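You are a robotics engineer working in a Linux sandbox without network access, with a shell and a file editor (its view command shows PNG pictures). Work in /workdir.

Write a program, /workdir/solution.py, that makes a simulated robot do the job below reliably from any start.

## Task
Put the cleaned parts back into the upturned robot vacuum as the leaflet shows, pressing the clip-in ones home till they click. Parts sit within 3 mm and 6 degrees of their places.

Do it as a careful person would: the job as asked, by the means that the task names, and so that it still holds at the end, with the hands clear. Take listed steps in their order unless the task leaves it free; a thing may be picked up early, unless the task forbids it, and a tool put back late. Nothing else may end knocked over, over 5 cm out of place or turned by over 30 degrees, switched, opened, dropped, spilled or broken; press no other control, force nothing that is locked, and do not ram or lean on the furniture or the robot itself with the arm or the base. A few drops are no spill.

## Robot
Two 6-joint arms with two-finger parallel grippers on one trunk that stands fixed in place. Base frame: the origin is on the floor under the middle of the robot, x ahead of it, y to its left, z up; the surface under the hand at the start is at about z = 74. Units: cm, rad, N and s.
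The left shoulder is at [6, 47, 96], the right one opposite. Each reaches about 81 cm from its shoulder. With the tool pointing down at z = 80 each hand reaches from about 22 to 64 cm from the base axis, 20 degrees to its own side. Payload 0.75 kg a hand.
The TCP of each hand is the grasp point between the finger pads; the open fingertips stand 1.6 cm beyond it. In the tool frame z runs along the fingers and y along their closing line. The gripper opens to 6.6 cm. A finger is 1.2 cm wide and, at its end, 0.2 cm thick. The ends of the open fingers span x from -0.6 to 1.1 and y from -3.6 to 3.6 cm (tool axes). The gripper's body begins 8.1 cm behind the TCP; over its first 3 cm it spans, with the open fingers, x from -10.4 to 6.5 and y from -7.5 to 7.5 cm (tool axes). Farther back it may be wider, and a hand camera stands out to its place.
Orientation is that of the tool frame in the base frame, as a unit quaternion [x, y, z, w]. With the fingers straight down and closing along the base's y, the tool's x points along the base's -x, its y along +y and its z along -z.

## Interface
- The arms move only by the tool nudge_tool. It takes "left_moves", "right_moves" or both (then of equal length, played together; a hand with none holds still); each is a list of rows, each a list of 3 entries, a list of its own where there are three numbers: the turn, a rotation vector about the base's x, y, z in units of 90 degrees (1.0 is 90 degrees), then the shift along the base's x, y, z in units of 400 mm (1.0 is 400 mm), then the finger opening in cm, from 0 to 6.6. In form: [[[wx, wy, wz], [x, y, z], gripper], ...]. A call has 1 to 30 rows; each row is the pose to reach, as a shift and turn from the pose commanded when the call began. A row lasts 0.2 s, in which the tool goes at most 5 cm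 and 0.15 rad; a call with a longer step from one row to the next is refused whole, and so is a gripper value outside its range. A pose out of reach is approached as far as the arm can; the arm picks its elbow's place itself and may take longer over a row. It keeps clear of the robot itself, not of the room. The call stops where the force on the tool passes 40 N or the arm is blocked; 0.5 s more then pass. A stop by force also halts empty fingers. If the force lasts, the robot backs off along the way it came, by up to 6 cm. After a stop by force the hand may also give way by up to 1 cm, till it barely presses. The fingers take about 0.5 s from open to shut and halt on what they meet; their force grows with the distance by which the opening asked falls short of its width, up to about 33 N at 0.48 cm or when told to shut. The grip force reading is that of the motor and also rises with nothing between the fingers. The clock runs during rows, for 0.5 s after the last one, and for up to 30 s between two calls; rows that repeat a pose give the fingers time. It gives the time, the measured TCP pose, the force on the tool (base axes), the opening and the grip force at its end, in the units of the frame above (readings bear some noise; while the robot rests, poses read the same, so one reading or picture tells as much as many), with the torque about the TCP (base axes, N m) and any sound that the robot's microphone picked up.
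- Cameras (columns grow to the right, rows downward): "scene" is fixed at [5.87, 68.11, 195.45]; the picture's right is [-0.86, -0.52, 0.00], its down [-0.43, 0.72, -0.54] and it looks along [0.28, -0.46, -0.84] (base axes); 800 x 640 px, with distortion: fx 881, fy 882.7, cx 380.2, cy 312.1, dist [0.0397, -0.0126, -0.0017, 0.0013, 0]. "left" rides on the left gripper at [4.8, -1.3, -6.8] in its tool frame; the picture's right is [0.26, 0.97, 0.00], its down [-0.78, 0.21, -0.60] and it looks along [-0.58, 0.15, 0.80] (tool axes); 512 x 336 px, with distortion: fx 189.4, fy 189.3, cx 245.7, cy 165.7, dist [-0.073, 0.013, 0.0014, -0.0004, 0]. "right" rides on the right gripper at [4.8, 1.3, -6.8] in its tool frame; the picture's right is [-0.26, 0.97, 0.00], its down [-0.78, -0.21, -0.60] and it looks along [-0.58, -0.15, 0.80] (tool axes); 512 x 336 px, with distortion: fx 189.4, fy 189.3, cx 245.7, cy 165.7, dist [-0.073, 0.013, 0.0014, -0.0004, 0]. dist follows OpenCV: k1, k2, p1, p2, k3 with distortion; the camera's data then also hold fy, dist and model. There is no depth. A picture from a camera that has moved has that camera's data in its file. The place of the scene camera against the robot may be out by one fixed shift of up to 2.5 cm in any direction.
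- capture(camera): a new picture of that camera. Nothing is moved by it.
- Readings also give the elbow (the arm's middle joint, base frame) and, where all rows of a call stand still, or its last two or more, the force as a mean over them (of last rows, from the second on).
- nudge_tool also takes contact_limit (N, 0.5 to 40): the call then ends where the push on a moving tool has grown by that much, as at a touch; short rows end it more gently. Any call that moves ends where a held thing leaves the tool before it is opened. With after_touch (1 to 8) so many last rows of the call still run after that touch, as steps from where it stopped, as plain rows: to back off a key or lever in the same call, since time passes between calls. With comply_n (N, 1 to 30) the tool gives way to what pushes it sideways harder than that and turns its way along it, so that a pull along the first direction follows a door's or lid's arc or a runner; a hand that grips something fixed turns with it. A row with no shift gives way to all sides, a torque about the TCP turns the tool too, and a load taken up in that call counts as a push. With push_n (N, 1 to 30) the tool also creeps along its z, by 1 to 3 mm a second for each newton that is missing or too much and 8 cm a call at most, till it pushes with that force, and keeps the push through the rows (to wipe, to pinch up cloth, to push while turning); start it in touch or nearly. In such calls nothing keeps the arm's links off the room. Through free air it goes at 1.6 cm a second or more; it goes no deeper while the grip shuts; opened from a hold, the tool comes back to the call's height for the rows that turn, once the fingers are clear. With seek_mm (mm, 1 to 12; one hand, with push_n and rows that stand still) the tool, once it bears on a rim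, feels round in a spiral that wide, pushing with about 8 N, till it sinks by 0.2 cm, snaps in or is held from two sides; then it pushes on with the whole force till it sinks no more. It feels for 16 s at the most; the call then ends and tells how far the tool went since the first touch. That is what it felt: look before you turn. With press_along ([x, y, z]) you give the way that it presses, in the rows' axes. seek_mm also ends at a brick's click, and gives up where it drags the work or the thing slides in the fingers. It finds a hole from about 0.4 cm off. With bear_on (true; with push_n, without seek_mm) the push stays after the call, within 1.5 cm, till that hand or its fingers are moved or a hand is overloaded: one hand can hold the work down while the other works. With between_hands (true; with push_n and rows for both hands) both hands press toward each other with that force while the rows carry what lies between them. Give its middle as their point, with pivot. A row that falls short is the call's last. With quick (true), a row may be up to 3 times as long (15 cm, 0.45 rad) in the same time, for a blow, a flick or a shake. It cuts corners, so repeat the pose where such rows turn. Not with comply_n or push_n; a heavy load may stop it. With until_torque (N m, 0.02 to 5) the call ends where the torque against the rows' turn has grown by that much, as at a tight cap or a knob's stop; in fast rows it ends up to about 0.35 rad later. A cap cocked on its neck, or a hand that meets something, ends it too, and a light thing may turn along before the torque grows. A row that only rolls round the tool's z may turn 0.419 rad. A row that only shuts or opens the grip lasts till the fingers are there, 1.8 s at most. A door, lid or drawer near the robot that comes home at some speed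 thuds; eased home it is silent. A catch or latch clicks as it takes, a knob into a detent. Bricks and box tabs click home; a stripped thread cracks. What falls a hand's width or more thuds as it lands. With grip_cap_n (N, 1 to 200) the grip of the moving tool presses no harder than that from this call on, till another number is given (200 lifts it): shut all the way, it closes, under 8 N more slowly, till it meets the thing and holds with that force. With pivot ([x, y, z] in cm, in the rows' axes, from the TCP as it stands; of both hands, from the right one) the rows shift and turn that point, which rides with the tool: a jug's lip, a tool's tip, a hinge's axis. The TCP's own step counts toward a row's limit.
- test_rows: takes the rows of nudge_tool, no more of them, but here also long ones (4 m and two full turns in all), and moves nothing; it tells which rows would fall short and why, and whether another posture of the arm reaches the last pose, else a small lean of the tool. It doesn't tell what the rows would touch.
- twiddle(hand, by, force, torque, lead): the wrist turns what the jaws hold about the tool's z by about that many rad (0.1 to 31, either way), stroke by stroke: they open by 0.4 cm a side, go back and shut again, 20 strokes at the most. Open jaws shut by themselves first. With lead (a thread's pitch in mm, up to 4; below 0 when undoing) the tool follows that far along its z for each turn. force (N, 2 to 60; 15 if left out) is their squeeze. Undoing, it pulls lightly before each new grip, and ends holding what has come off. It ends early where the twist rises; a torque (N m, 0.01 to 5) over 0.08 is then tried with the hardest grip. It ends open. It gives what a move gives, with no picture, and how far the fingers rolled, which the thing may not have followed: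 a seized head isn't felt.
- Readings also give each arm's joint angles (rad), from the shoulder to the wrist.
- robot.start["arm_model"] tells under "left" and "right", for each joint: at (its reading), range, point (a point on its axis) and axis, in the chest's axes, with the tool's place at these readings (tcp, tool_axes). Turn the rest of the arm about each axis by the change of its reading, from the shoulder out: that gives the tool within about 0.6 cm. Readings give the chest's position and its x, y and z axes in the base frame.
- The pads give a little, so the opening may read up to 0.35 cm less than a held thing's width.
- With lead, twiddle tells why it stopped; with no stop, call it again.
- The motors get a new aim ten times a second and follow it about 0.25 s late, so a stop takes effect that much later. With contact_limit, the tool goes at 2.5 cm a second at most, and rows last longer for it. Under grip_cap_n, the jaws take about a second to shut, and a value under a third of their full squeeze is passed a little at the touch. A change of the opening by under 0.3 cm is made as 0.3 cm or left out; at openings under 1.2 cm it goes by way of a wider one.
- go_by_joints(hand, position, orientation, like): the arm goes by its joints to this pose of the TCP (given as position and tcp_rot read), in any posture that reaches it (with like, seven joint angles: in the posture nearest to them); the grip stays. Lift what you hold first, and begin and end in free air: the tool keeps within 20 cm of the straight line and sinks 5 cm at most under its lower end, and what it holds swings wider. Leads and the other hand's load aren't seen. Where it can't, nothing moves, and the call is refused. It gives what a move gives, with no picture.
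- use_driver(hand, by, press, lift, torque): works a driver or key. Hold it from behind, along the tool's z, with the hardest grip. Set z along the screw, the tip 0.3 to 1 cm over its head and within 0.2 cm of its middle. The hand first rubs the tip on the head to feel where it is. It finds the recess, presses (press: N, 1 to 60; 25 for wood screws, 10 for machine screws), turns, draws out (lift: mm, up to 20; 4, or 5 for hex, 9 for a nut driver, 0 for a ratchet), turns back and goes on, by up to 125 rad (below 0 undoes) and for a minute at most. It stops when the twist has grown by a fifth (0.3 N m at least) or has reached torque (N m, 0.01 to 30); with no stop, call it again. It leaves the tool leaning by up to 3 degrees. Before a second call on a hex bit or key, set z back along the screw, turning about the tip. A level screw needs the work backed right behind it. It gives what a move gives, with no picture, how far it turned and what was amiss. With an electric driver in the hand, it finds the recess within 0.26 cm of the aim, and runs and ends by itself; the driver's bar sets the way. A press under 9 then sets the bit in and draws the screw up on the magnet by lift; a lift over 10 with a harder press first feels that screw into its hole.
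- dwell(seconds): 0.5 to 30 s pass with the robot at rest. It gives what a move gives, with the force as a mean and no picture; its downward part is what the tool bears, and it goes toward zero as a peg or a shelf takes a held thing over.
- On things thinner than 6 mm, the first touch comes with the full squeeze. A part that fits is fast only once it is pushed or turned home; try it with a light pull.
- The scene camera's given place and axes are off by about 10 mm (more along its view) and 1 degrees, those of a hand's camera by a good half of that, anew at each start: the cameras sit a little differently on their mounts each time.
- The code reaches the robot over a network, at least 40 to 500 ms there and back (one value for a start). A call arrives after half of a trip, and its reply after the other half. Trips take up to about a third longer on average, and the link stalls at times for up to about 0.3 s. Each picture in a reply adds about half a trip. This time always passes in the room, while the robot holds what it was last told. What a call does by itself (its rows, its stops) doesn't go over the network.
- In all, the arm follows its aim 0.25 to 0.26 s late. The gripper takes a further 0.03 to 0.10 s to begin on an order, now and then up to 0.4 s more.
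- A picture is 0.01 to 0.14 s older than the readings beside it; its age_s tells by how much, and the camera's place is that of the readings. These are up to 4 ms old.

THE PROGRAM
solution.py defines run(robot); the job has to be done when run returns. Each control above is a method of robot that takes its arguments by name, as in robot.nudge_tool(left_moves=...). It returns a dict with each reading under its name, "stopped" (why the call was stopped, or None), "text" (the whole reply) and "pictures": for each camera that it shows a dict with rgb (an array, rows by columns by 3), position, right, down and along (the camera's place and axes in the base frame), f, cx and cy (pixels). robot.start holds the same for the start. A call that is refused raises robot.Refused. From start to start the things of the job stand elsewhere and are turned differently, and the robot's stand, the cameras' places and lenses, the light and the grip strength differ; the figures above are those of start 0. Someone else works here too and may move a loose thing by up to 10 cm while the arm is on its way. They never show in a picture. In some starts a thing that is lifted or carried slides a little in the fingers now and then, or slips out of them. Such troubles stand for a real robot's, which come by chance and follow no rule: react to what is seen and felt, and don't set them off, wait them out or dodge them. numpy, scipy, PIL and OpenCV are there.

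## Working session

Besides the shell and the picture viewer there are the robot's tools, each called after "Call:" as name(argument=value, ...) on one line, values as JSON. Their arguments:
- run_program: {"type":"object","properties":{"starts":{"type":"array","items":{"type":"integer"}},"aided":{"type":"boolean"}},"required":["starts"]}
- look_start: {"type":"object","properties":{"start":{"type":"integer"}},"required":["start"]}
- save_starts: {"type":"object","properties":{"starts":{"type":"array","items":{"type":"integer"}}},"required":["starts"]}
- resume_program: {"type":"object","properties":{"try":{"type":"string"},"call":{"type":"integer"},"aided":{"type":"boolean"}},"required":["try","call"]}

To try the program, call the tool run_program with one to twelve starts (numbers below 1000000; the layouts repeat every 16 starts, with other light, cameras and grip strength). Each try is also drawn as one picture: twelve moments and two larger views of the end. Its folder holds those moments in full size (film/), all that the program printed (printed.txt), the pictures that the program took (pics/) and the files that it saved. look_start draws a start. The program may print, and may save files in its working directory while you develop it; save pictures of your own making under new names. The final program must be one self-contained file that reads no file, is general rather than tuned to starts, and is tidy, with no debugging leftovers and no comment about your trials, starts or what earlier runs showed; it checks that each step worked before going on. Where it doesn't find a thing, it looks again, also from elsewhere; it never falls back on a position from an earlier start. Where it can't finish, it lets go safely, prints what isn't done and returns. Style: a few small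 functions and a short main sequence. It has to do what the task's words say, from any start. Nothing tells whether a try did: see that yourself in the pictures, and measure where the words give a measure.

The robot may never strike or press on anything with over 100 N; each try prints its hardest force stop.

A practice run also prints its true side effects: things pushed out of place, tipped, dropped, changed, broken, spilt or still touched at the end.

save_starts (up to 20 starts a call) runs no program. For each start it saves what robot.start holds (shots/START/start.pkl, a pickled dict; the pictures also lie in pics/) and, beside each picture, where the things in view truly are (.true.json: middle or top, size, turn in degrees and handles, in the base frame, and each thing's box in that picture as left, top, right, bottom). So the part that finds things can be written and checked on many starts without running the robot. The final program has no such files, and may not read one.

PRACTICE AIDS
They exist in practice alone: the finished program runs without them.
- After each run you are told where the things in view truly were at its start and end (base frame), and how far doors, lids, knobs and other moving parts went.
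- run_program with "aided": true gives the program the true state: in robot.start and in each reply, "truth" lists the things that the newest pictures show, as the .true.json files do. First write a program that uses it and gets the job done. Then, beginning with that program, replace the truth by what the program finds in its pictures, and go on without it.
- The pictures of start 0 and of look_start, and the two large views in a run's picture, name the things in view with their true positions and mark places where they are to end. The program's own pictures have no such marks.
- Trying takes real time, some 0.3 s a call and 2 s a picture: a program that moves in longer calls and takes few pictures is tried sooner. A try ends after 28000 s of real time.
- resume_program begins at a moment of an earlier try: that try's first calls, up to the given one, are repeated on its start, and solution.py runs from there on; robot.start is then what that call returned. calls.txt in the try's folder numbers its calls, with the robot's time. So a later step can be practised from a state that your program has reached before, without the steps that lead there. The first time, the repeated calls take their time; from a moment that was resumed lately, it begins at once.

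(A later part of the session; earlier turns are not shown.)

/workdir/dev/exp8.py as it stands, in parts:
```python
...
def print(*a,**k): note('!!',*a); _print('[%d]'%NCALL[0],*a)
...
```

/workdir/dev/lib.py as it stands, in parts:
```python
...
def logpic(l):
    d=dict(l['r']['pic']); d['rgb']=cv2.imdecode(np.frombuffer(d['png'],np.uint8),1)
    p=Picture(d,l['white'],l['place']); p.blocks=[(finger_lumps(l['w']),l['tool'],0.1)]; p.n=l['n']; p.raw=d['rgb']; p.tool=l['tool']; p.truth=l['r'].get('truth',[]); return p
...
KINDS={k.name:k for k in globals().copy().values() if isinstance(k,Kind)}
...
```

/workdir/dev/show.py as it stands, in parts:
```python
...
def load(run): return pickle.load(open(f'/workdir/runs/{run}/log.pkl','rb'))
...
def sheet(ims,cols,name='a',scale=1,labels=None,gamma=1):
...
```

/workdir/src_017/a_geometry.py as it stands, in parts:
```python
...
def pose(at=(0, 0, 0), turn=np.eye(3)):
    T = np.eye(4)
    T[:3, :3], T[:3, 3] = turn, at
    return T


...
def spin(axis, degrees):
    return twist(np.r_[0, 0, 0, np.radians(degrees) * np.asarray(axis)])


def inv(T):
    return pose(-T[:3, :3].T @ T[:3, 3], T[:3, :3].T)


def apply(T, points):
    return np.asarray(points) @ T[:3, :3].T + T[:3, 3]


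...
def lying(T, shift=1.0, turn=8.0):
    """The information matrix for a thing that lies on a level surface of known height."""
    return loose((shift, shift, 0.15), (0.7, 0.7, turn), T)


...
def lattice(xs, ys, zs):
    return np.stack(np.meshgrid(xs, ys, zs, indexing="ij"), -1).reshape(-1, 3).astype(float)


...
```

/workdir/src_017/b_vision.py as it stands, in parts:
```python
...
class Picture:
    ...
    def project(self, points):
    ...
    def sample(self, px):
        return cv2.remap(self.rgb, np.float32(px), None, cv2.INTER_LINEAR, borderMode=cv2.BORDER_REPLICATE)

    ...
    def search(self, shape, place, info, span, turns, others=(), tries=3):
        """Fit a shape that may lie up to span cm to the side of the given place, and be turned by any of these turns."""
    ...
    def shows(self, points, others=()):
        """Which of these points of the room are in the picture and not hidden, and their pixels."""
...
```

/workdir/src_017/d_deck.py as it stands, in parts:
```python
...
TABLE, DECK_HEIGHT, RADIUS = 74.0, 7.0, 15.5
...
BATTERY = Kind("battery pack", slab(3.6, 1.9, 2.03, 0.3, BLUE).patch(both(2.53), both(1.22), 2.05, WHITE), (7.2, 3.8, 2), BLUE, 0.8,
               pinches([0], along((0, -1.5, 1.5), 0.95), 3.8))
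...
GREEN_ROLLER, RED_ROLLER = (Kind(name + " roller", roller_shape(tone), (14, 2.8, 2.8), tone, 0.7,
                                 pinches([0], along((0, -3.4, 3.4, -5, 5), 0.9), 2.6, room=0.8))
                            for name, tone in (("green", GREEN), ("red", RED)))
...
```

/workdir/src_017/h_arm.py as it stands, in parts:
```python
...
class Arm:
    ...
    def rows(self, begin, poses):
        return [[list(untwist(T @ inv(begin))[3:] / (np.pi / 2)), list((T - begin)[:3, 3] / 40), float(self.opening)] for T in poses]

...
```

```bash
cd /workdir; ls shots | tr '\n' ' '; ls shots/1 shots/1/pics; cat src/c_robot_model.py src/f_calibrate.py; cat dev/show.py
```

```text
0 1 10 11 12 13 14 15 2 3 4 5 6 7 8 9 shots/1:
pics
start.pkl

shots/1/pics:
000_left.json
000_left.png
000_left.true.json
000_right.json
000_right.png
000_right.true.json
000_scene.json
000_scene.png
000_scene.true.json


# ---------------------------------------------------------------- the robot's build

SHOULDER = {"left": np.array([6.0, 47.0, 96.0]), "right": np.array([6.0, -47.0, 96.0])}
MIRROR = {"left": -1, "right": 1}
UPPER_ARM, FOREARM, HAND, BEND = 30.58, 30.0, 19.97, 0.196
TIP = 1.6                       # the fingertips stand this far beyond the TCP
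WIDE = 6.6
DOWN = pose(turn=np.diag([-1.0, 1.0, -1.0]))


def about(axis, angle):
    """Rotation matrices about y (1) or z (2) for an array of angles."""
    R, i, j = np.zeros(np.shape(angle) + (3, 3)), (axis + 1) % 3, (axis + 2) % 3
    R[..., axis, axis], R[..., i, i], R[..., j, j] = 1, np.cos(angle), np.cos(angle)
    R[..., j, i], R[..., i, j] = np.sin(angle), -np.sin(angle)
    return R


def links(side, q):
    """Elbow, wrist and tool pose for joint angles (one set or many)."""
    s, (waist, shoulder, elbow, roll, wrist, turn) = MIRROR[side], np.moveaxis(q, -1, 0)
    base = about(2, s * waist)
    forearm = base @ about(1, shoulder + elbow)
    knee = SHOULDER[side] + UPPER_ARM * (base @ about(1, shoulder + BEND))[..., 2]
    centre = knee + FOREARM * forearm[..., 2]
    T = np.zeros(np.shape(waist) + (4, 4))
    T[..., :3, :3] = forearm @ about(2, s * roll) @ about(1, wrist) @ about(2, s * turn)
    T[..., :3, 3], T[..., 3, 3] = centre + HAND * T[..., :3, 2], 1
    return knee, centre, T


def forward(side, q):
    return links(side, q)[2]


def inverse(side, T, reach=60.0):
    """Joint angles for tool poses (one or many), elbow up and wrist bent down. What is too far is drawn in."""
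    w = T[..., :3, 3] - HAND * T[..., :3, 2] - SHOULDER[side]
    far = np.clip(np.linalg.norm(w, axis=-1), 5, reach)
    waist, slope = np.arctan2(w[..., 1], w[..., 0]), np.arctan2(np.hypot(w[..., 0], w[..., 1]), w[..., 2])
    upper = slope - np.arccos(np.clip((UPPER_ARM ** 2 + far ** 2 - FOREARM ** 2) / (2 * UPPER_ARM * far), -1, 1))
    lower = slope + np.arccos(np.clip((FOREARM ** 2 + far ** 2 - UPPER_ARM ** 2) / (2 * FOREARM * far), -1, 1))
    M, s = np.swapaxes(about(2, waist) @ about(1, lower), -1, -2) @ T[..., :3, :3], MIRROR[side]
    return np.stack([s * waist, upper - BEND, lower - upper + BEND, s * np.arctan2(M[..., 1, 2], M[..., 0, 2]),
                     np.arccos(np.clip(M[..., 2, 2], -1, 1)), s * np.arctan2(M[..., 2, 1], -M[..., 2, 0])], -1)


def jacobian(side, q):
    """Shift and turn of the tool, in the base's axes, for each radian of each joint."""
    here, moved = forward(side, q), forward(side, q + 1e-5 * np.eye(6))
    return np.array([np.r_[(T - here)[:3, 3], untwist(T @ inv(here))[3:]] for T in moved]).T * 1e5


def nominal_mount(side):
    s = MIRROR[side]
    u, _, v = np.linalg.svd(np.array([[-0.26 * s, 0.97, 0], [-0.78, -0.21 * s, -0.6], [-0.58, -0.15 * s, 0.8]]).T)
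    return pose([4.8, 1.3 * s, -6.8], u @ v)


def finger_edges(opening):
    """The edges of the fingertips, by which a hand camera learns where it sits."""
    shape, h = Shape(0.2), opening / 2
    for k in (-1, 1):
        a, b, c, d = np.array([(-0.16, h, TIP), (0.82, h, TIP), (-0.16, h + 0.19, TIP), (0.82, h + 0.19, TIP)]) * [1, k, 1]
        A, B, C, D = np.array([(-1.57, h + 0.38, -2.4), (1.62, h + 0.38, -2.4),
                               (-0.7, h + 1.26, -0.9), (1.32, h + 1.26, -0.9)]) * [1, k, 1]
        outer, near, far = unit(np.cross([d - c, B - b, A - a], [D - c, D - b, C - a]))
        inner, outer, near, far = -k * Y, outer * np.sign(outer[1] * k), near * np.sign(near[0]), -far * np.sign(far[0])
        for u, v, n1, n2, kind in [(a, b, inner, Z, ROUND), (a, A, inner, far, ROUND), (d, D, outer, near, ROUND),
                                   (b, B, inner, near, SOLID), (c, C, outer, far, ROUND)]:
            shape.line(u, v, n1, n2, 0, kind, BLACK)
        tip = np.array([a, b, c, d])
        shape.hull(np.r_[tip, tip + 1.8 * (np.array([A, B, C, D]) - tip)], 0.06)
    return shape


def finger_lumps(opening):
    """What the fingers hide from the hand camera."""
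    shape = Shape()
    blade = [(-0.25, 0, TIP), (0.77, 0, TIP), (-0.25, 0.2, TIP), (0.77, 0.2, TIP),
             (-2.9, 0.4, -6), (2.2, 0.6, -6), (1.75, 2.2, -3), (-1.95, 2.2, -3), (-1.65, 0.35, -2.4)]
    root = [(1.75, 0.4, -1.9), (1.75, 2.2, -1.9), (2.35, 0.4, -3.5), (2.95, 2.3, -3.5), (2.35, 0.4, -7),
            (2.95, 2.3, -7), (-2.25, 0.4, -7), (-2.25, 2.3, -7), (-2.25, 2.2, -2)]
    for k in (-1, 1):
        for points in (blade, root):
            shape.hull((np.array(points) + [0, opening / 2, 0]) * [1, k, 1])
    return shape


# ---------------------------------------------------------------- calibration

MOUNT_PLAY = loose((0.6, 0.6, 0.8), 0.5)
JOINT_PLAY = np.radians([1.2, 0.7, 0.7, 2.5, 1.2, 2.5])


def fit_mount(side, shots):
    """Where a hand camera sits on its gripper, from pictures of the fingers: the pose and its information."""
    shifts = lattice(steps(2.0, 0.2), steps(1.6, 0.2), steps(2.4, 0.3))
    shots = [(picture, finger_edges(opening)) for picture, opening in shots]
    for picture, _ in shots:
        picture.place, picture.blocks = nominal_mount(side), []
    score = np.mean([picture.sweep(shape, pose(), shifts, 7) for picture, shape in shots], axis=0)
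    score -= 0.003 * (shifts ** 2 @ np.diag(MOUNT_PLAY)[:3])
    best = []
    for _ in range(5):
        start = shifts[score.argmax()]
        score[np.linalg.norm(shifts - start, axis=1) < 0.5] = 0
        best.append([picture.fit(shape, pose(), MOUNT_PLAY, (), (8, 5, 3, 2), pose(start)) for picture, shape in shots])
    fits = max(best, key=lambda fits: sum(fit.quality for fit in fits))
    if np.mean([fit.quality for fit in fits]) < 0.45:
        raise Trouble(f"the {side} camera does not show its fingers")
    info = sum(fit.info for fit in fits) + MOUNT_PLAY
    off = np.linalg.solve(info, sum((fit.info + MOUNT_PLAY) @ untwist(fit.place) for fit in fits))
    return inv(twist(off)) @ nominal_mount(side), info


def whitener(info, shift, turn):
    """A matrix that scales a pose's error to its standard deviations, with a floor under them."""
    return np.linalg.cholesky(np.linalg.inv(np.linalg.inv(info + loose(30, 60)) + np.linalg.inv(loose(shift, turn)))).T


def fit_arms(mounts, views, deck):
    """The joints' zero errors, the cameras' mounts and the deck's place that explain all views of the deck.

    A view is (side, joint readings, the deck as the camera has it, that fit's information)."""
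    sides = list(mounts)
    scales = [whitener(info, 0.03, 0.08) for *_, info in views]
    holds = [whitener(mounts[side][1], 0.04, 0.15) for side in sides]

    def unpack(x):
        arms = {side: (x[4 + 12 * k:][:6], inv(twist(x[10 + 12 * k:][:6])) @ mounts[side][0]) for k, side in enumerate(sides)}
        return arms, deck @ twist(np.r_[x[:3], 0, 0, x[3]])

    def errors(x):
        arms, place = unpack(x)
        seen = [scale @ untwist(inv(T) @ inv(forward(side, q + arms[side][0]) @ arms[side][1]) @ place)
                for (side, q, T, _), scale in zip(views, scales)]
        seen = [e / (1 + (e @ e) / 40) ** 0.4 for e in seen]
        held = [np.r_[x[4 + 12 * k:][:6] / JOINT_PLAY, hold @ x[10 + 12 * k:][:6]] for k, hold in enumerate(holds)]
        return np.concatenate(seen + held + [x[:4] / [5, 5, 0.15, 0.2]])

    found = least_squares(errors, np.zeros(4 + 12 * len(sides)), x_scale="jac")
    return *unpack(found.x), np.linalg.norm(found.fun[:6 * len(views)].reshape(-1, 6), axis=1)


def find_deck(arm):
    """Look ahead of the robot for the vacuum, from more places and for more turns if need be."""
    for turns in (steps(15, 5), steps(180, 6)):
        for x, y in ((42, -4), (52, -4), (42, 10), (42, -18)):
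            arm.travel(arm.facing((x, y, TABLE + DECK_HEIGHT), 32, pitch=5 if x < 50 else 20))
            picture = arm.look()
            guess = pose((x, y, TABLE + DECK_HEIGHT)) @ spin(Z, -90)
            fit = picture.search(DECK, guess, loose(2, 5), 16, turns, tries=6)
            fit = picture.fit(DECK, fit.place, loose(2, 5), (), (8, 5, 3, 2))
            if fit.quality > 0.6 and fit.amount > 100:
                return pose((*fit.place[:2, 3], TABLE + DECK_HEIGHT)) @ spin(Z, heading(fit.place))
    raise Trouble("the vacuum is nowhere to be seen")


def calibrate(arms):
    """Learn each camera's mount and each joint's zero error from views of the deck. Gives the deck's place."""
    mounts, views, deck = {}, [], None
    for arm in arms:
        shots = []
        for opening in (WIDE, 4.4, 2.2):
            arm.grip(opening, 3)
            shots.append((arm.look(), arm.width))
        mounts[arm.side] = fit_mount(arm.side, shots)
        arm.mount = mounts[arm.side][0]
        arm.park()
    for arm in arms:
        deck = find_deck(arm) if deck is None else deck
        target = deck[:3, 3] + 4 * unit((SHOULDER[arm.side] - deck[:3, 3]) * [1, 1, 0])
        for roll, pitch, turn in ((0, 0, 0), (20, 25, -60), (-20, 10, -125), (0, -15, -30), (-20, 25, 60), (20, 10, 125), (0, 35, 20)):
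            choices = [arm.facing(target, far, roll, pitch + more, turn) for more in (0, 10, 20, 30) for far in (22, 27)]
            choices = [T for T in choices if strain(arm.side, T) < 7 and apply(T, TIP * Z)[2] > CRUISE - 3]
            if choices:
                arm.travel(choices[0])
                picture = arm.look()
                fit = picture.search(DECK, deck, loose(2, 5), 5, steps(8, 4))
                fit = picture.fit(DECK, fit.place, loose(2, 5), (), (6, 4, 3, 2))
                if fit.quality > 0.55:
                    views.append((arm.side, arm.q, inv(picture.place) @ fit.place, fit.info))
        arm.park()
    found, deck, errors = fit_arms(mounts, views, deck)
    for arm in arms:
        arm.zero, arm.mount = found[arm.side]
        if sum(view[0] == arm.side and error < 5 for view, error in zip(views, errors)) < 3:
            raise Trouble(f"the {arm.side} arm could not be calibrated")
    return deck
import cv2,numpy as np,pickle
def load(run): return pickle.load(open(f'/workdir/runs/{run}/log.pkl','rb'))
def shots(L): return [l for l in L if l['kind']=='shot']
def pic(l): return list(l['r']['pictures'].values())[0]
def sheet(ims,cols,name='a',scale=1,labels=None,gamma=1):
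    out=[]
    for k,i in enumerate(ims):
        i=np.ascontiguousarray(i[:,:,::-1]) if i.ndim==3 else cv2.cvtColor(i,cv2.COLOR_GRAY2BGR)
        if gamma!=1: i=(255*(i/255.)**gamma).astype(np.uint8)
        if scale!=1: i=cv2.resize(i,None,fx=scale,fy=scale,interpolation=cv2.INTER_CUBIC if scale>1 else cv2.INTER_AREA)
        cv2.putText(i,str(labels[k] if labels is not None else k),(4,16),0,0.55,(0,255,255),1,cv2.LINE_AA); out.append(i)
    h=max(i.shape[0] for i in out); w=max(i.shape[1] for i in out)
    out=[cv2.copyMakeBorder(i,0,h-i.shape[0],0,w-i.shape[1],0) for i in out]
    while len(out)%cols: out.append(out[0]*0)
    cv2.imwrite(f'/workdir/pics/{name}.png',np.vstack([np.hstack(out[i:i+cols]) for i in range(0,len(out),cols)]))
```

```bash
cd /workdir/dev; cat > /tmp/leaf.py <<'E'
import json,cv2,numpy as np
from show import sheet
ims=[];lab=[]
for s in range(16):
    t=json.load(open(f'/workdir/shots/{s}/pics/000_scene.true.json')); t=t if isinstance(t,list) else t.get('things',t)
    l=[x for x in t if x['name']=='leaflet']
    im=cv2.imread(f'/workdir/shots/{s}/pics/000_scene.png')[:,:,::-1]
    if not l: b=(0,60,330,420)
    else: b=[v for k,v in l[0].items() if 'box' in k][0]
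    c=im[max(0,int(b[1])):int(b[3]),max(0,int(b[0])):int(b[2])]; c=cv2.resize(c,(400,400),interpolation=cv2.INTER_CUBIC)
    ims.append(np.clip(c*(235/np.percentile(c,97)),0,255).astype(np.uint8)); lab.append(s)
sheet(ims,4,'a',labels=lab)
E
PYTHONPATH=.:$PYTHONPATH python3 /tmp/leaf.py
```

```text
(no output)
```

View /workdir/pics/a.png

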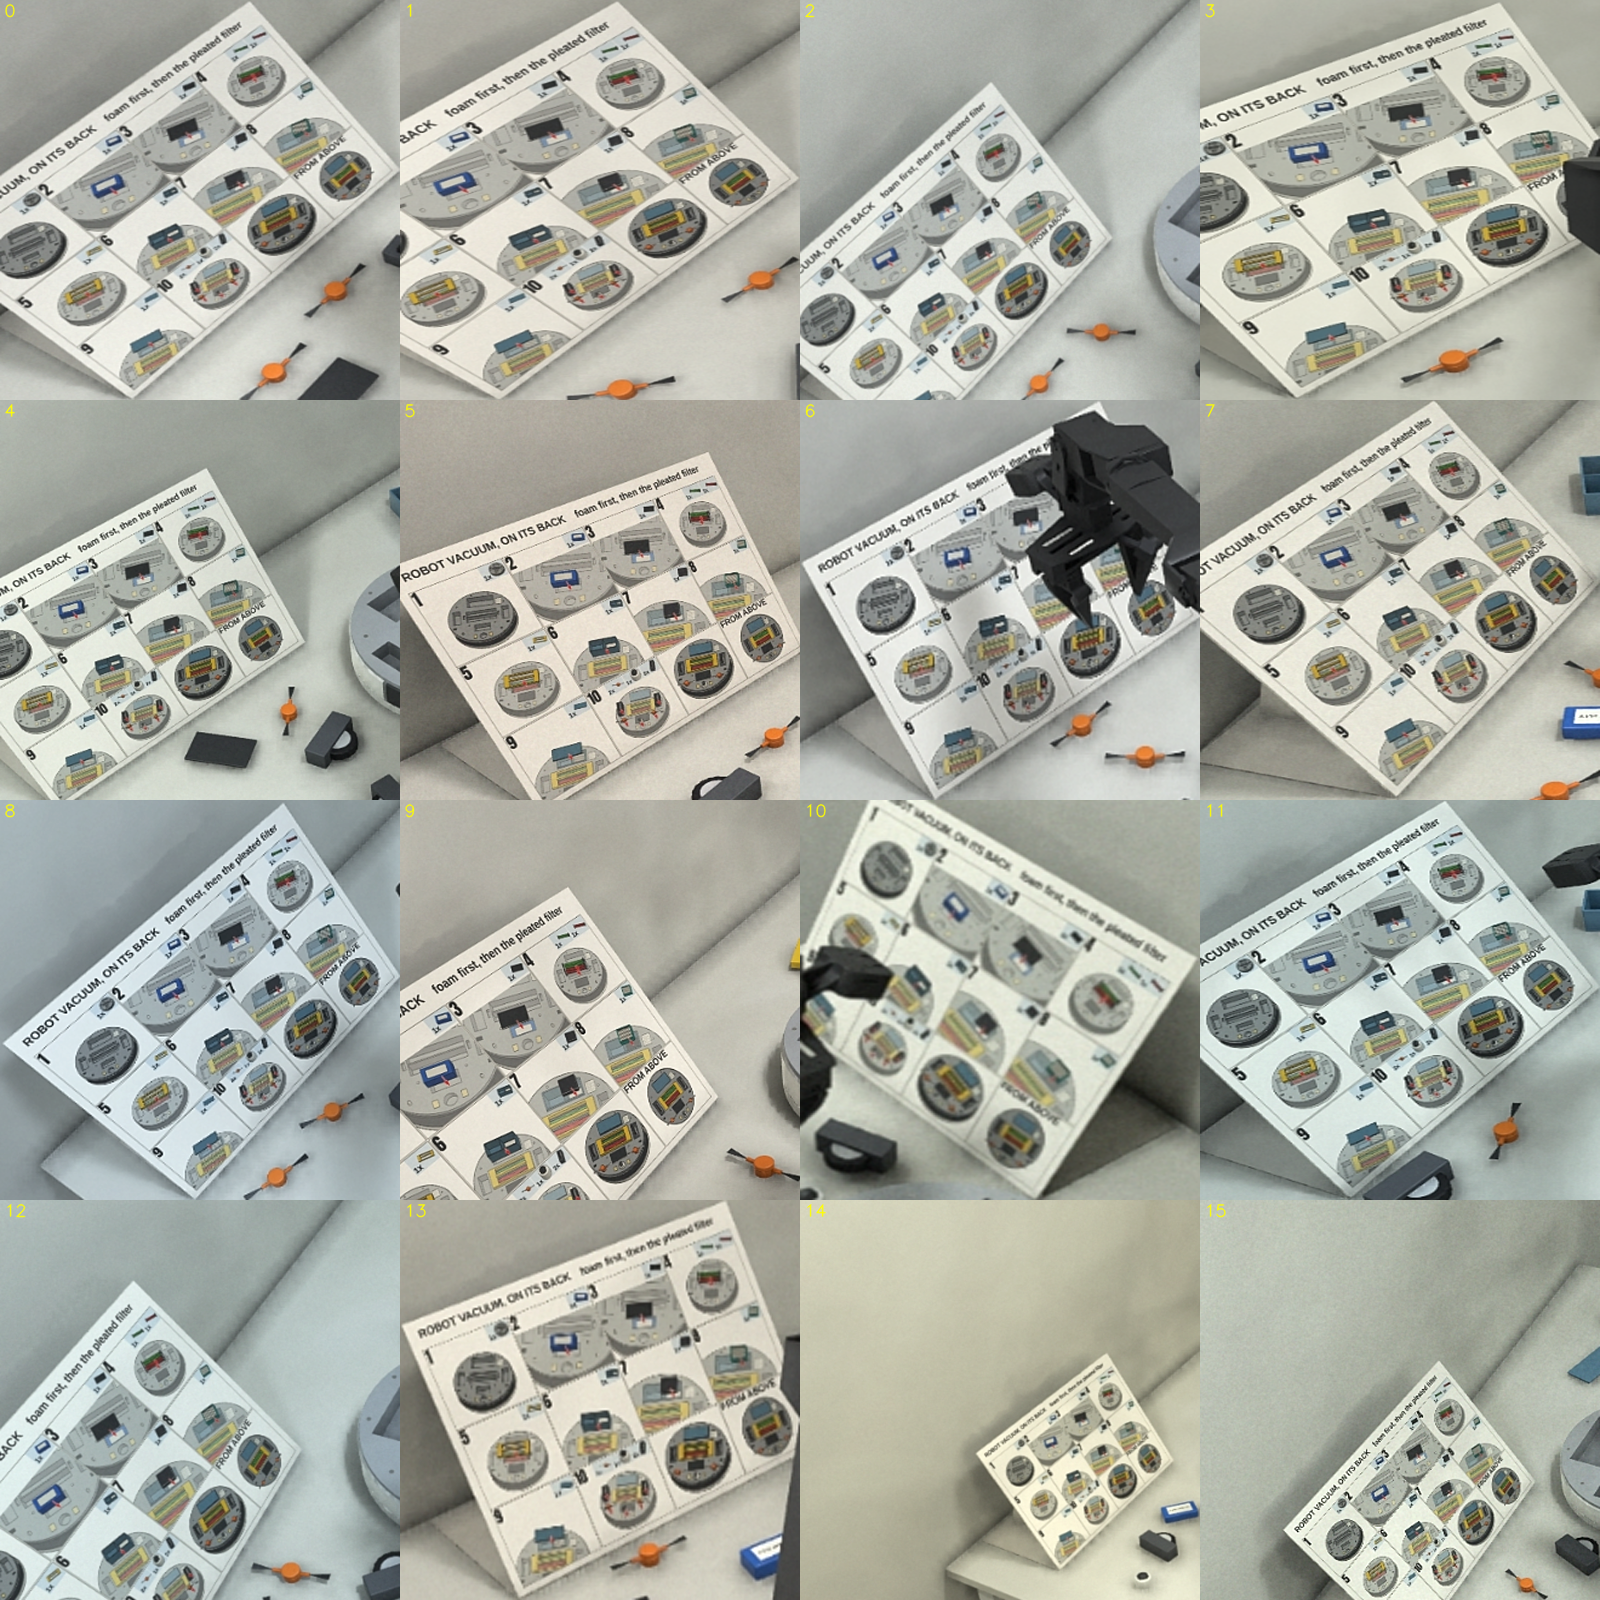

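```bash
cd /workdir/dev; python3 -c "
import json
t=json.load(open('/workdir/shots/0/pics/000_scene.true.json'))
for x in t[:30]: print(x)
" | cut -c1-260; cat > /tmp/close.py <<'E'
from lib import *
ims=[];lab=[];seen={}
for run in ('018_start110','018_start108'):
  L=load(run)
  for i,l in enumerate(L):
    if l['call']=='capture' and 'place' in l:
        for nm,T in l.get('fits',[]):
            if nm in('battery pack','green roller','red roller','roller guard','pleated filter','battery cover','wheel unit','cassette lid') and T is not None and T[2,3]<76.5 and seen.get((run,nm),0)<1:
                seen[(run,nm)]=1; p=logpic(l); k=KINDS[nm]
                px=p.project(apply(inv(p.place)@T,k.shape.rows[:,:3])); c=(px.min(0)+px.max(0))/2; h=np.ptp(px,axis=0).max()*0.6+5; s=400/(2*h)
                M=np.array([[s,0,200-s*c[0]],[0,s,200-s*c[1]]]); ims.append(cv2.warpAffine((255*np.clip(p.rgb*0.8,0,1)**0.7).astype(np.uint8),M,(400,400),flags=cv2.INTER_CUBIC)); lab.append(nm)
sheet(ims,4,'a',labels=lab)
E
PYTHONPATH=.:$PYTHONPATH python3 /tmp/close.py
```

```text
Traceback (most recent call last):
  File "<string>", line 4, in <module>
    for x in t[:30]: print(x)
             ~^^^^^
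KeyError: slice(None, 30, None)
```

View /workdir/pics/a.png

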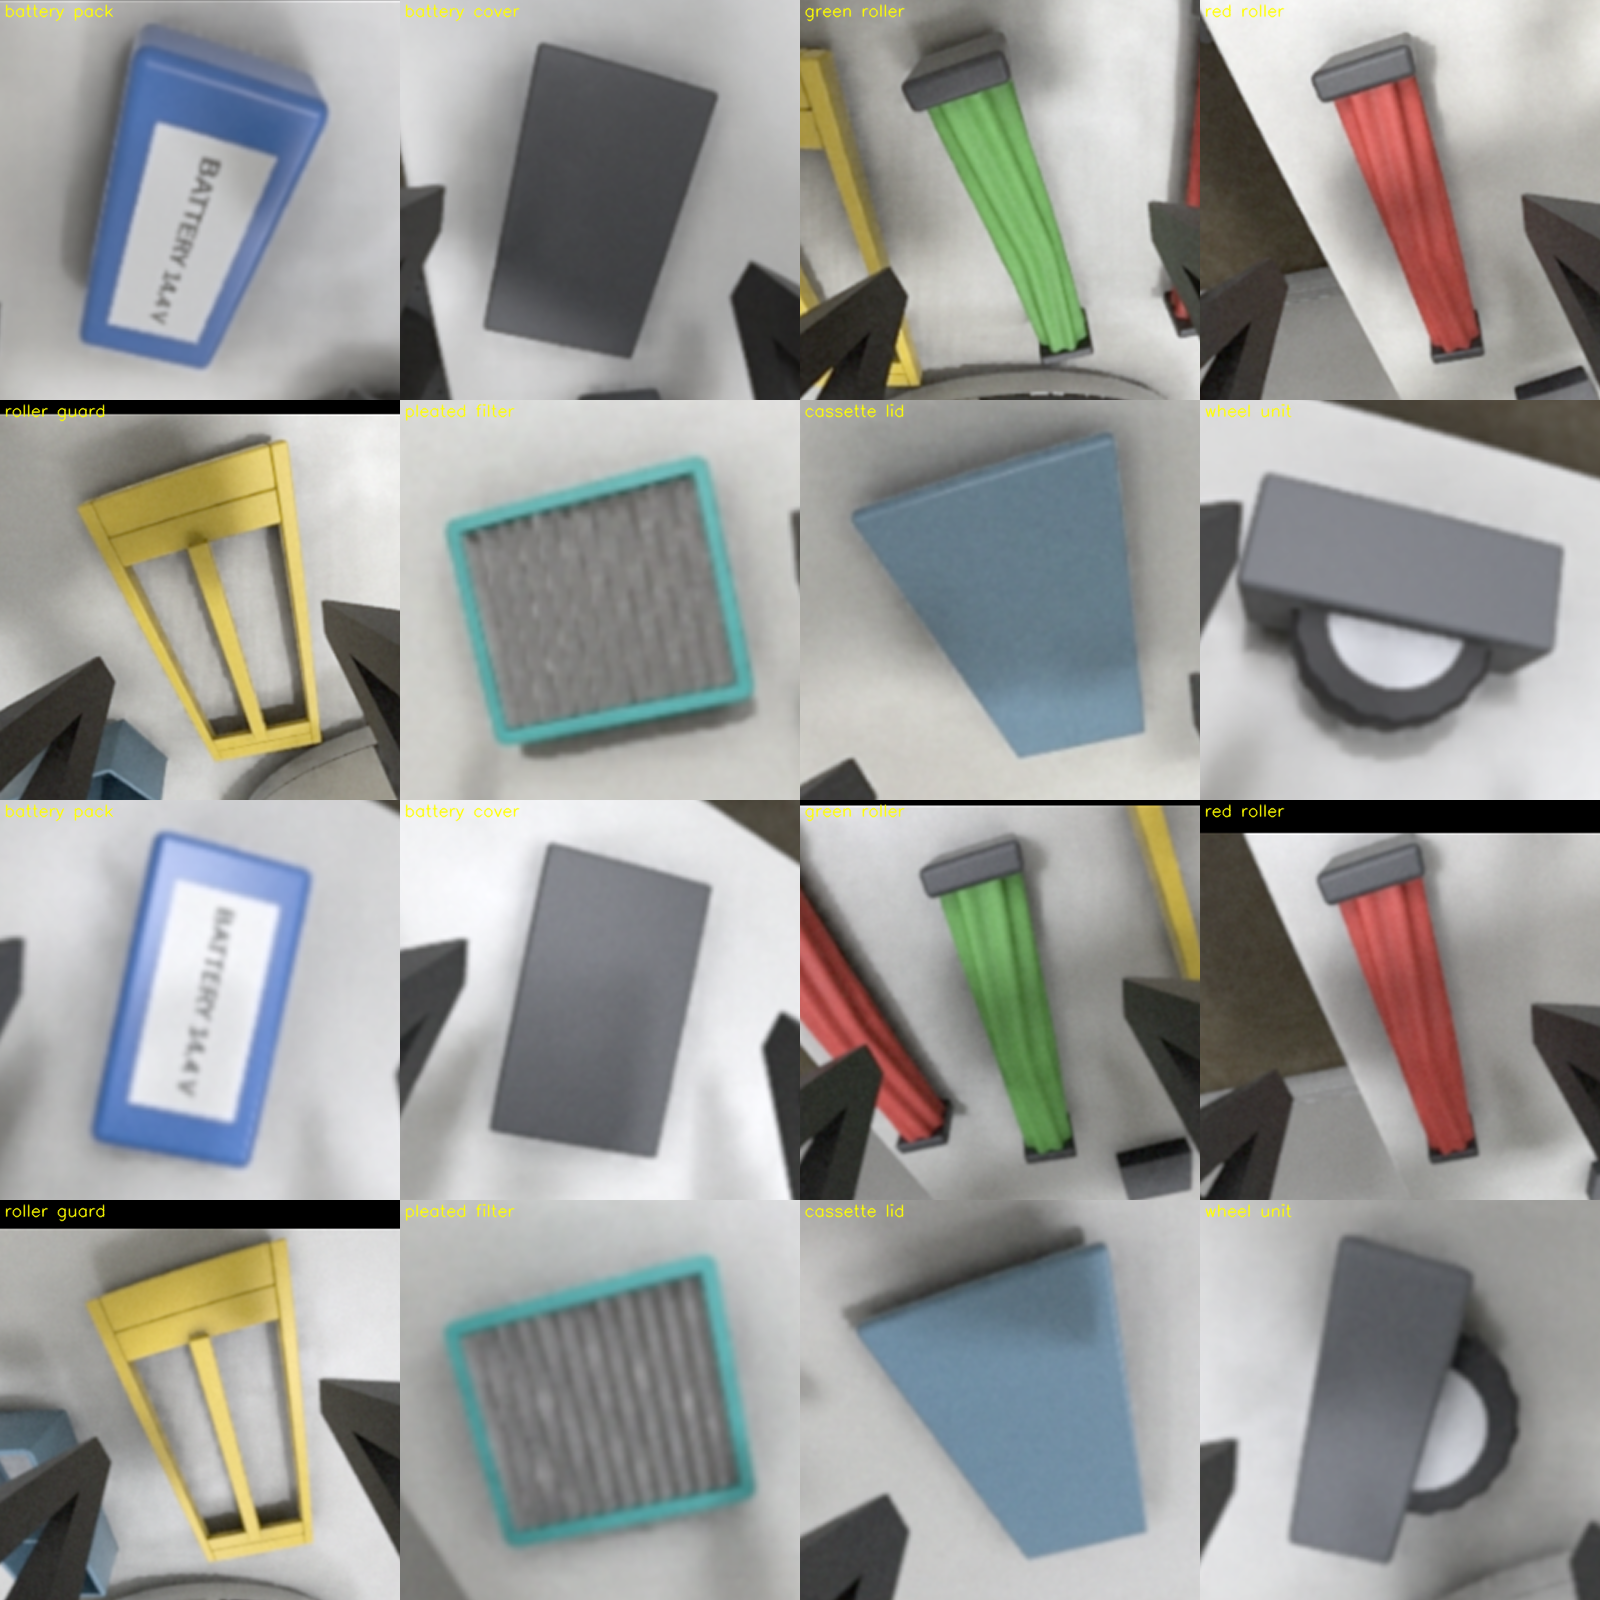

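```bash
cd /workdir/dev; cat > /tmp/collect.py <<'E'
from lib import *
out=[]
for f in sorted(glob.glob('/workdir/runs/01[4-7]_*/log.pkl')):
    run=f.split('/')[-2]; L=load(run)
    for l in L:
        if l['call']!='capture' or 'place' not in l or l['n']<50 or l['n']>450: continue
        T=l['r'].get('truth',[]); p=None
        for t in T:
            if t['name'] not in('battery pack','brush roller') or t['centre'][2]>75.6: continue
            c=np.array(t['centre']); d=np.linalg.norm(l['place'][:3,3]-c)
            if d>34 or (l['place'][2,3]-c[2])/d<0.6: continue
            p=p or logpic(l); P=pose((c[0],c[1],TABLE))@spin(Z,t['yaw'])
            ks=[BATTERY] if t['name']=='battery pack' else [GREEN_ROLLER,RED_ROLLER]
            if p.shows(apply(P,lattice(*[np.linspace(-.5,.5,3)]*2,(0.5,1))*ks[0].size))[0].mean()<0.7: continue
            fit,k=max([(p.search(k.shape,P,lying(P),1.0,(0,)),k) for k in ks],key=lambda x:x[0].quality)
            if fit.quality<0.6*k.usual: continue
            out.append(dict(run=run,n=l['n'],kind=k.name,place=fit.place,d=d,tilt=t['tilt'],l={a:b for a,b in l.items()}))
    del L
pickle.dump(out,open('/tmp/flip.pkl','wb')); print(len(out))
E
PYTHONPATH=.:$PYTHONPATH timeout 560 python3 /tmp/collect.py; ls /workdir/runs | head -30
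```

```text
310
002_start1
003_start0
004_start8
005_start1
005_start6
006_start0
007_start1
008_start1
009_start1
010_start1
010_start3
011_start1
012_start1
012_start3
013_start1
013_start3
014_start0
014_start1
014_start3
014_start8
015_start0
015_start1
015_start12
015_start15
015_start2
015_start4
015_start5
015_start6
015_start8
015_start9
```

```bash
cd /workdir/dev; cat > /tmp/rect.py <<'E'
from lib import *
D=pickle.load(open('/tmp/flip.pkl','rb'))
ims=[];lab=[]
rng=np.random.default_rng(1)
for kn in('battery pack','green roller','red roller'):
    S=[d for d in D if d['kind']==kn]; print(kn,len(S))
    for i in rng.choice(len(S),20,replace=False):
        d=S[i]; p=logpic(d['l'])
        if kn[0]=='b': xs,ys=np.linspace(-3,3,360),np.linspace(1,-1,100); pts=lattice(xs,ys,[2.03])
        else:
            xs,a=np.linspace(-7,7,360),np.radians(np.linspace(60,-60,100)); pts=lattice(xs,a,[0]); pts=np.c_[pts[:,0],1.25*np.sin(pts[:,1]),1.4+1.25*np.cos(pts[:,1])]
        px=p.project(apply(inv(p.place)@d['place'],pts)); img=p.sample(px.reshape(360,100,2)).transpose(1,0,2)
        ims.append((255*np.clip(img/np.percentile(img,98),0,1)).astype(np.uint8)); lab.append('%.0f'%d['d'])
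sheet(ims,4,'a',labels=lab)
E
PYTHONPATH=.:$PYTHONPATH python3 /tmp/rect.py
```

```text
battery pack 109
green roller 98
red roller 103
```

View /workdir/pics/a.png

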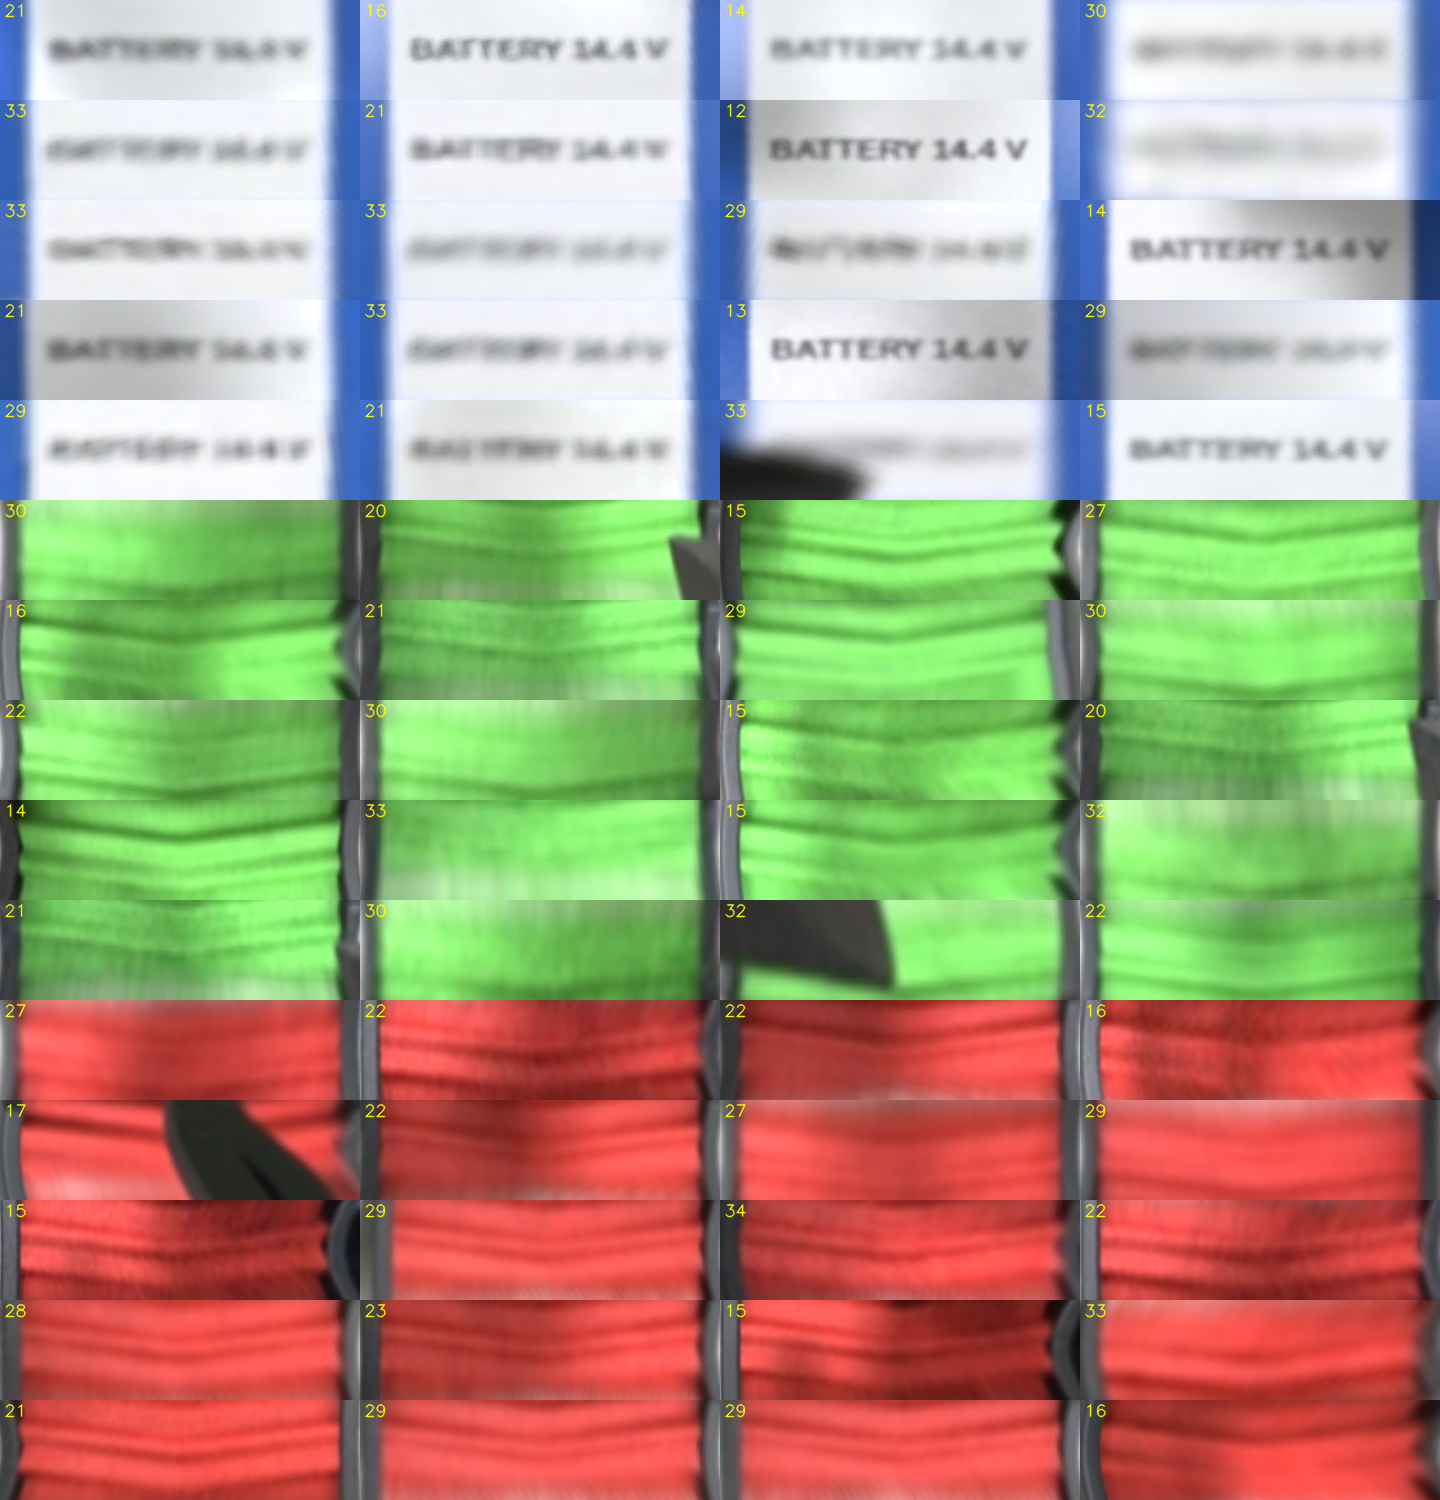

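```bash
cd /workdir; ls runs/002_start1/pics runs/003_start0/pics | head -70 | tr '\n' ' '; ls pics | tr '\n' ' '; python3 - <<'E'
import glob,json,numpy as np
best=[]
for f in glob.glob('/workdir/runs/00[1-6]*/pics/*_left.json'):
    d=json.load(open(f))
    if 'position' not in d: continue
    p=np.array(d['position']); a=np.array(d['along']); v=np.array([79,29,87])-p
    c=a@v/np.linalg.norm(v)
    if c>0.6: best.append((round(np.linalg.norm(v),1),round(c,2),f))
print(sorted(best)[:12])
E
```

```text
runs/002_start1/pics: 000_left.json 000_left.png 000_right.json 000_right.png 000_scene.json 000_scene.png  runs/003_start0/pics: 000_left.json 000_left.png 000_right.json 000_right.png 000_scene.json 000_scene.png 005_left.json 005_left.png 007_left.json 007_left.png 009_left.json 009_left.png 012_left.json 012_left.png 014_left.json 014_left.png 017_left.json 017_left.png 019_left.json 019_left.png 022_left.json 022_left.png 024_left.json 024_left.png 027_left.json 027_left.png 029_left.json 029_left.png 032_left.json 032_left.png 034_scene.json 034_scene.png a.png b.png c.png m0.png m1.png m2.png m3.png [(np.float64(27.4), np.float64(0.96), '/workdir/runs/003_start0/pics/009_left.json'), (np.float64(27.4), np.float64(0.97), '/workdir/runs/003_start0/pics/012_left.json'), (np.float64(27.5), np.float64(0.94), '/workdir/runs/003_start0/pics/007_left.json'), (np.float64(28.0), np.float64(0.91), '/workdir/runs/003_start0/pics/005_left.json'), (np.float64(28.6), np.float64(0.91), '/workdir/runs/003_start0/pics/022_left.json'), (np.float64(30.0), np.float64(0.78), '/workdir/runs/003_start0/pics/019_left.json'), (np.float64(31.0), np.float64(0.82), '/workdir/runs/003_start0/pics/032_left.json'), (np.float64(31.6), np.float64(0.61), '/workdir/runs/005_start1/pics/306_left.json'),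 (np.float64(32.4), np.float64(0.71), '/workdir/runs/003_start0/pics/029_left.json'), (np.float64(34.8), np.float64(0.63), '/workdir/runs/003_start0/pics/017_left.json'), (np.float64(40.7), np.float64(0.93), '/workdir/runs/005_start1/pics/313_left.json'), (np.float64(41.5), np.float64(0.86), '/workdir/runs/005_start6/pics/000_left.json')]
```

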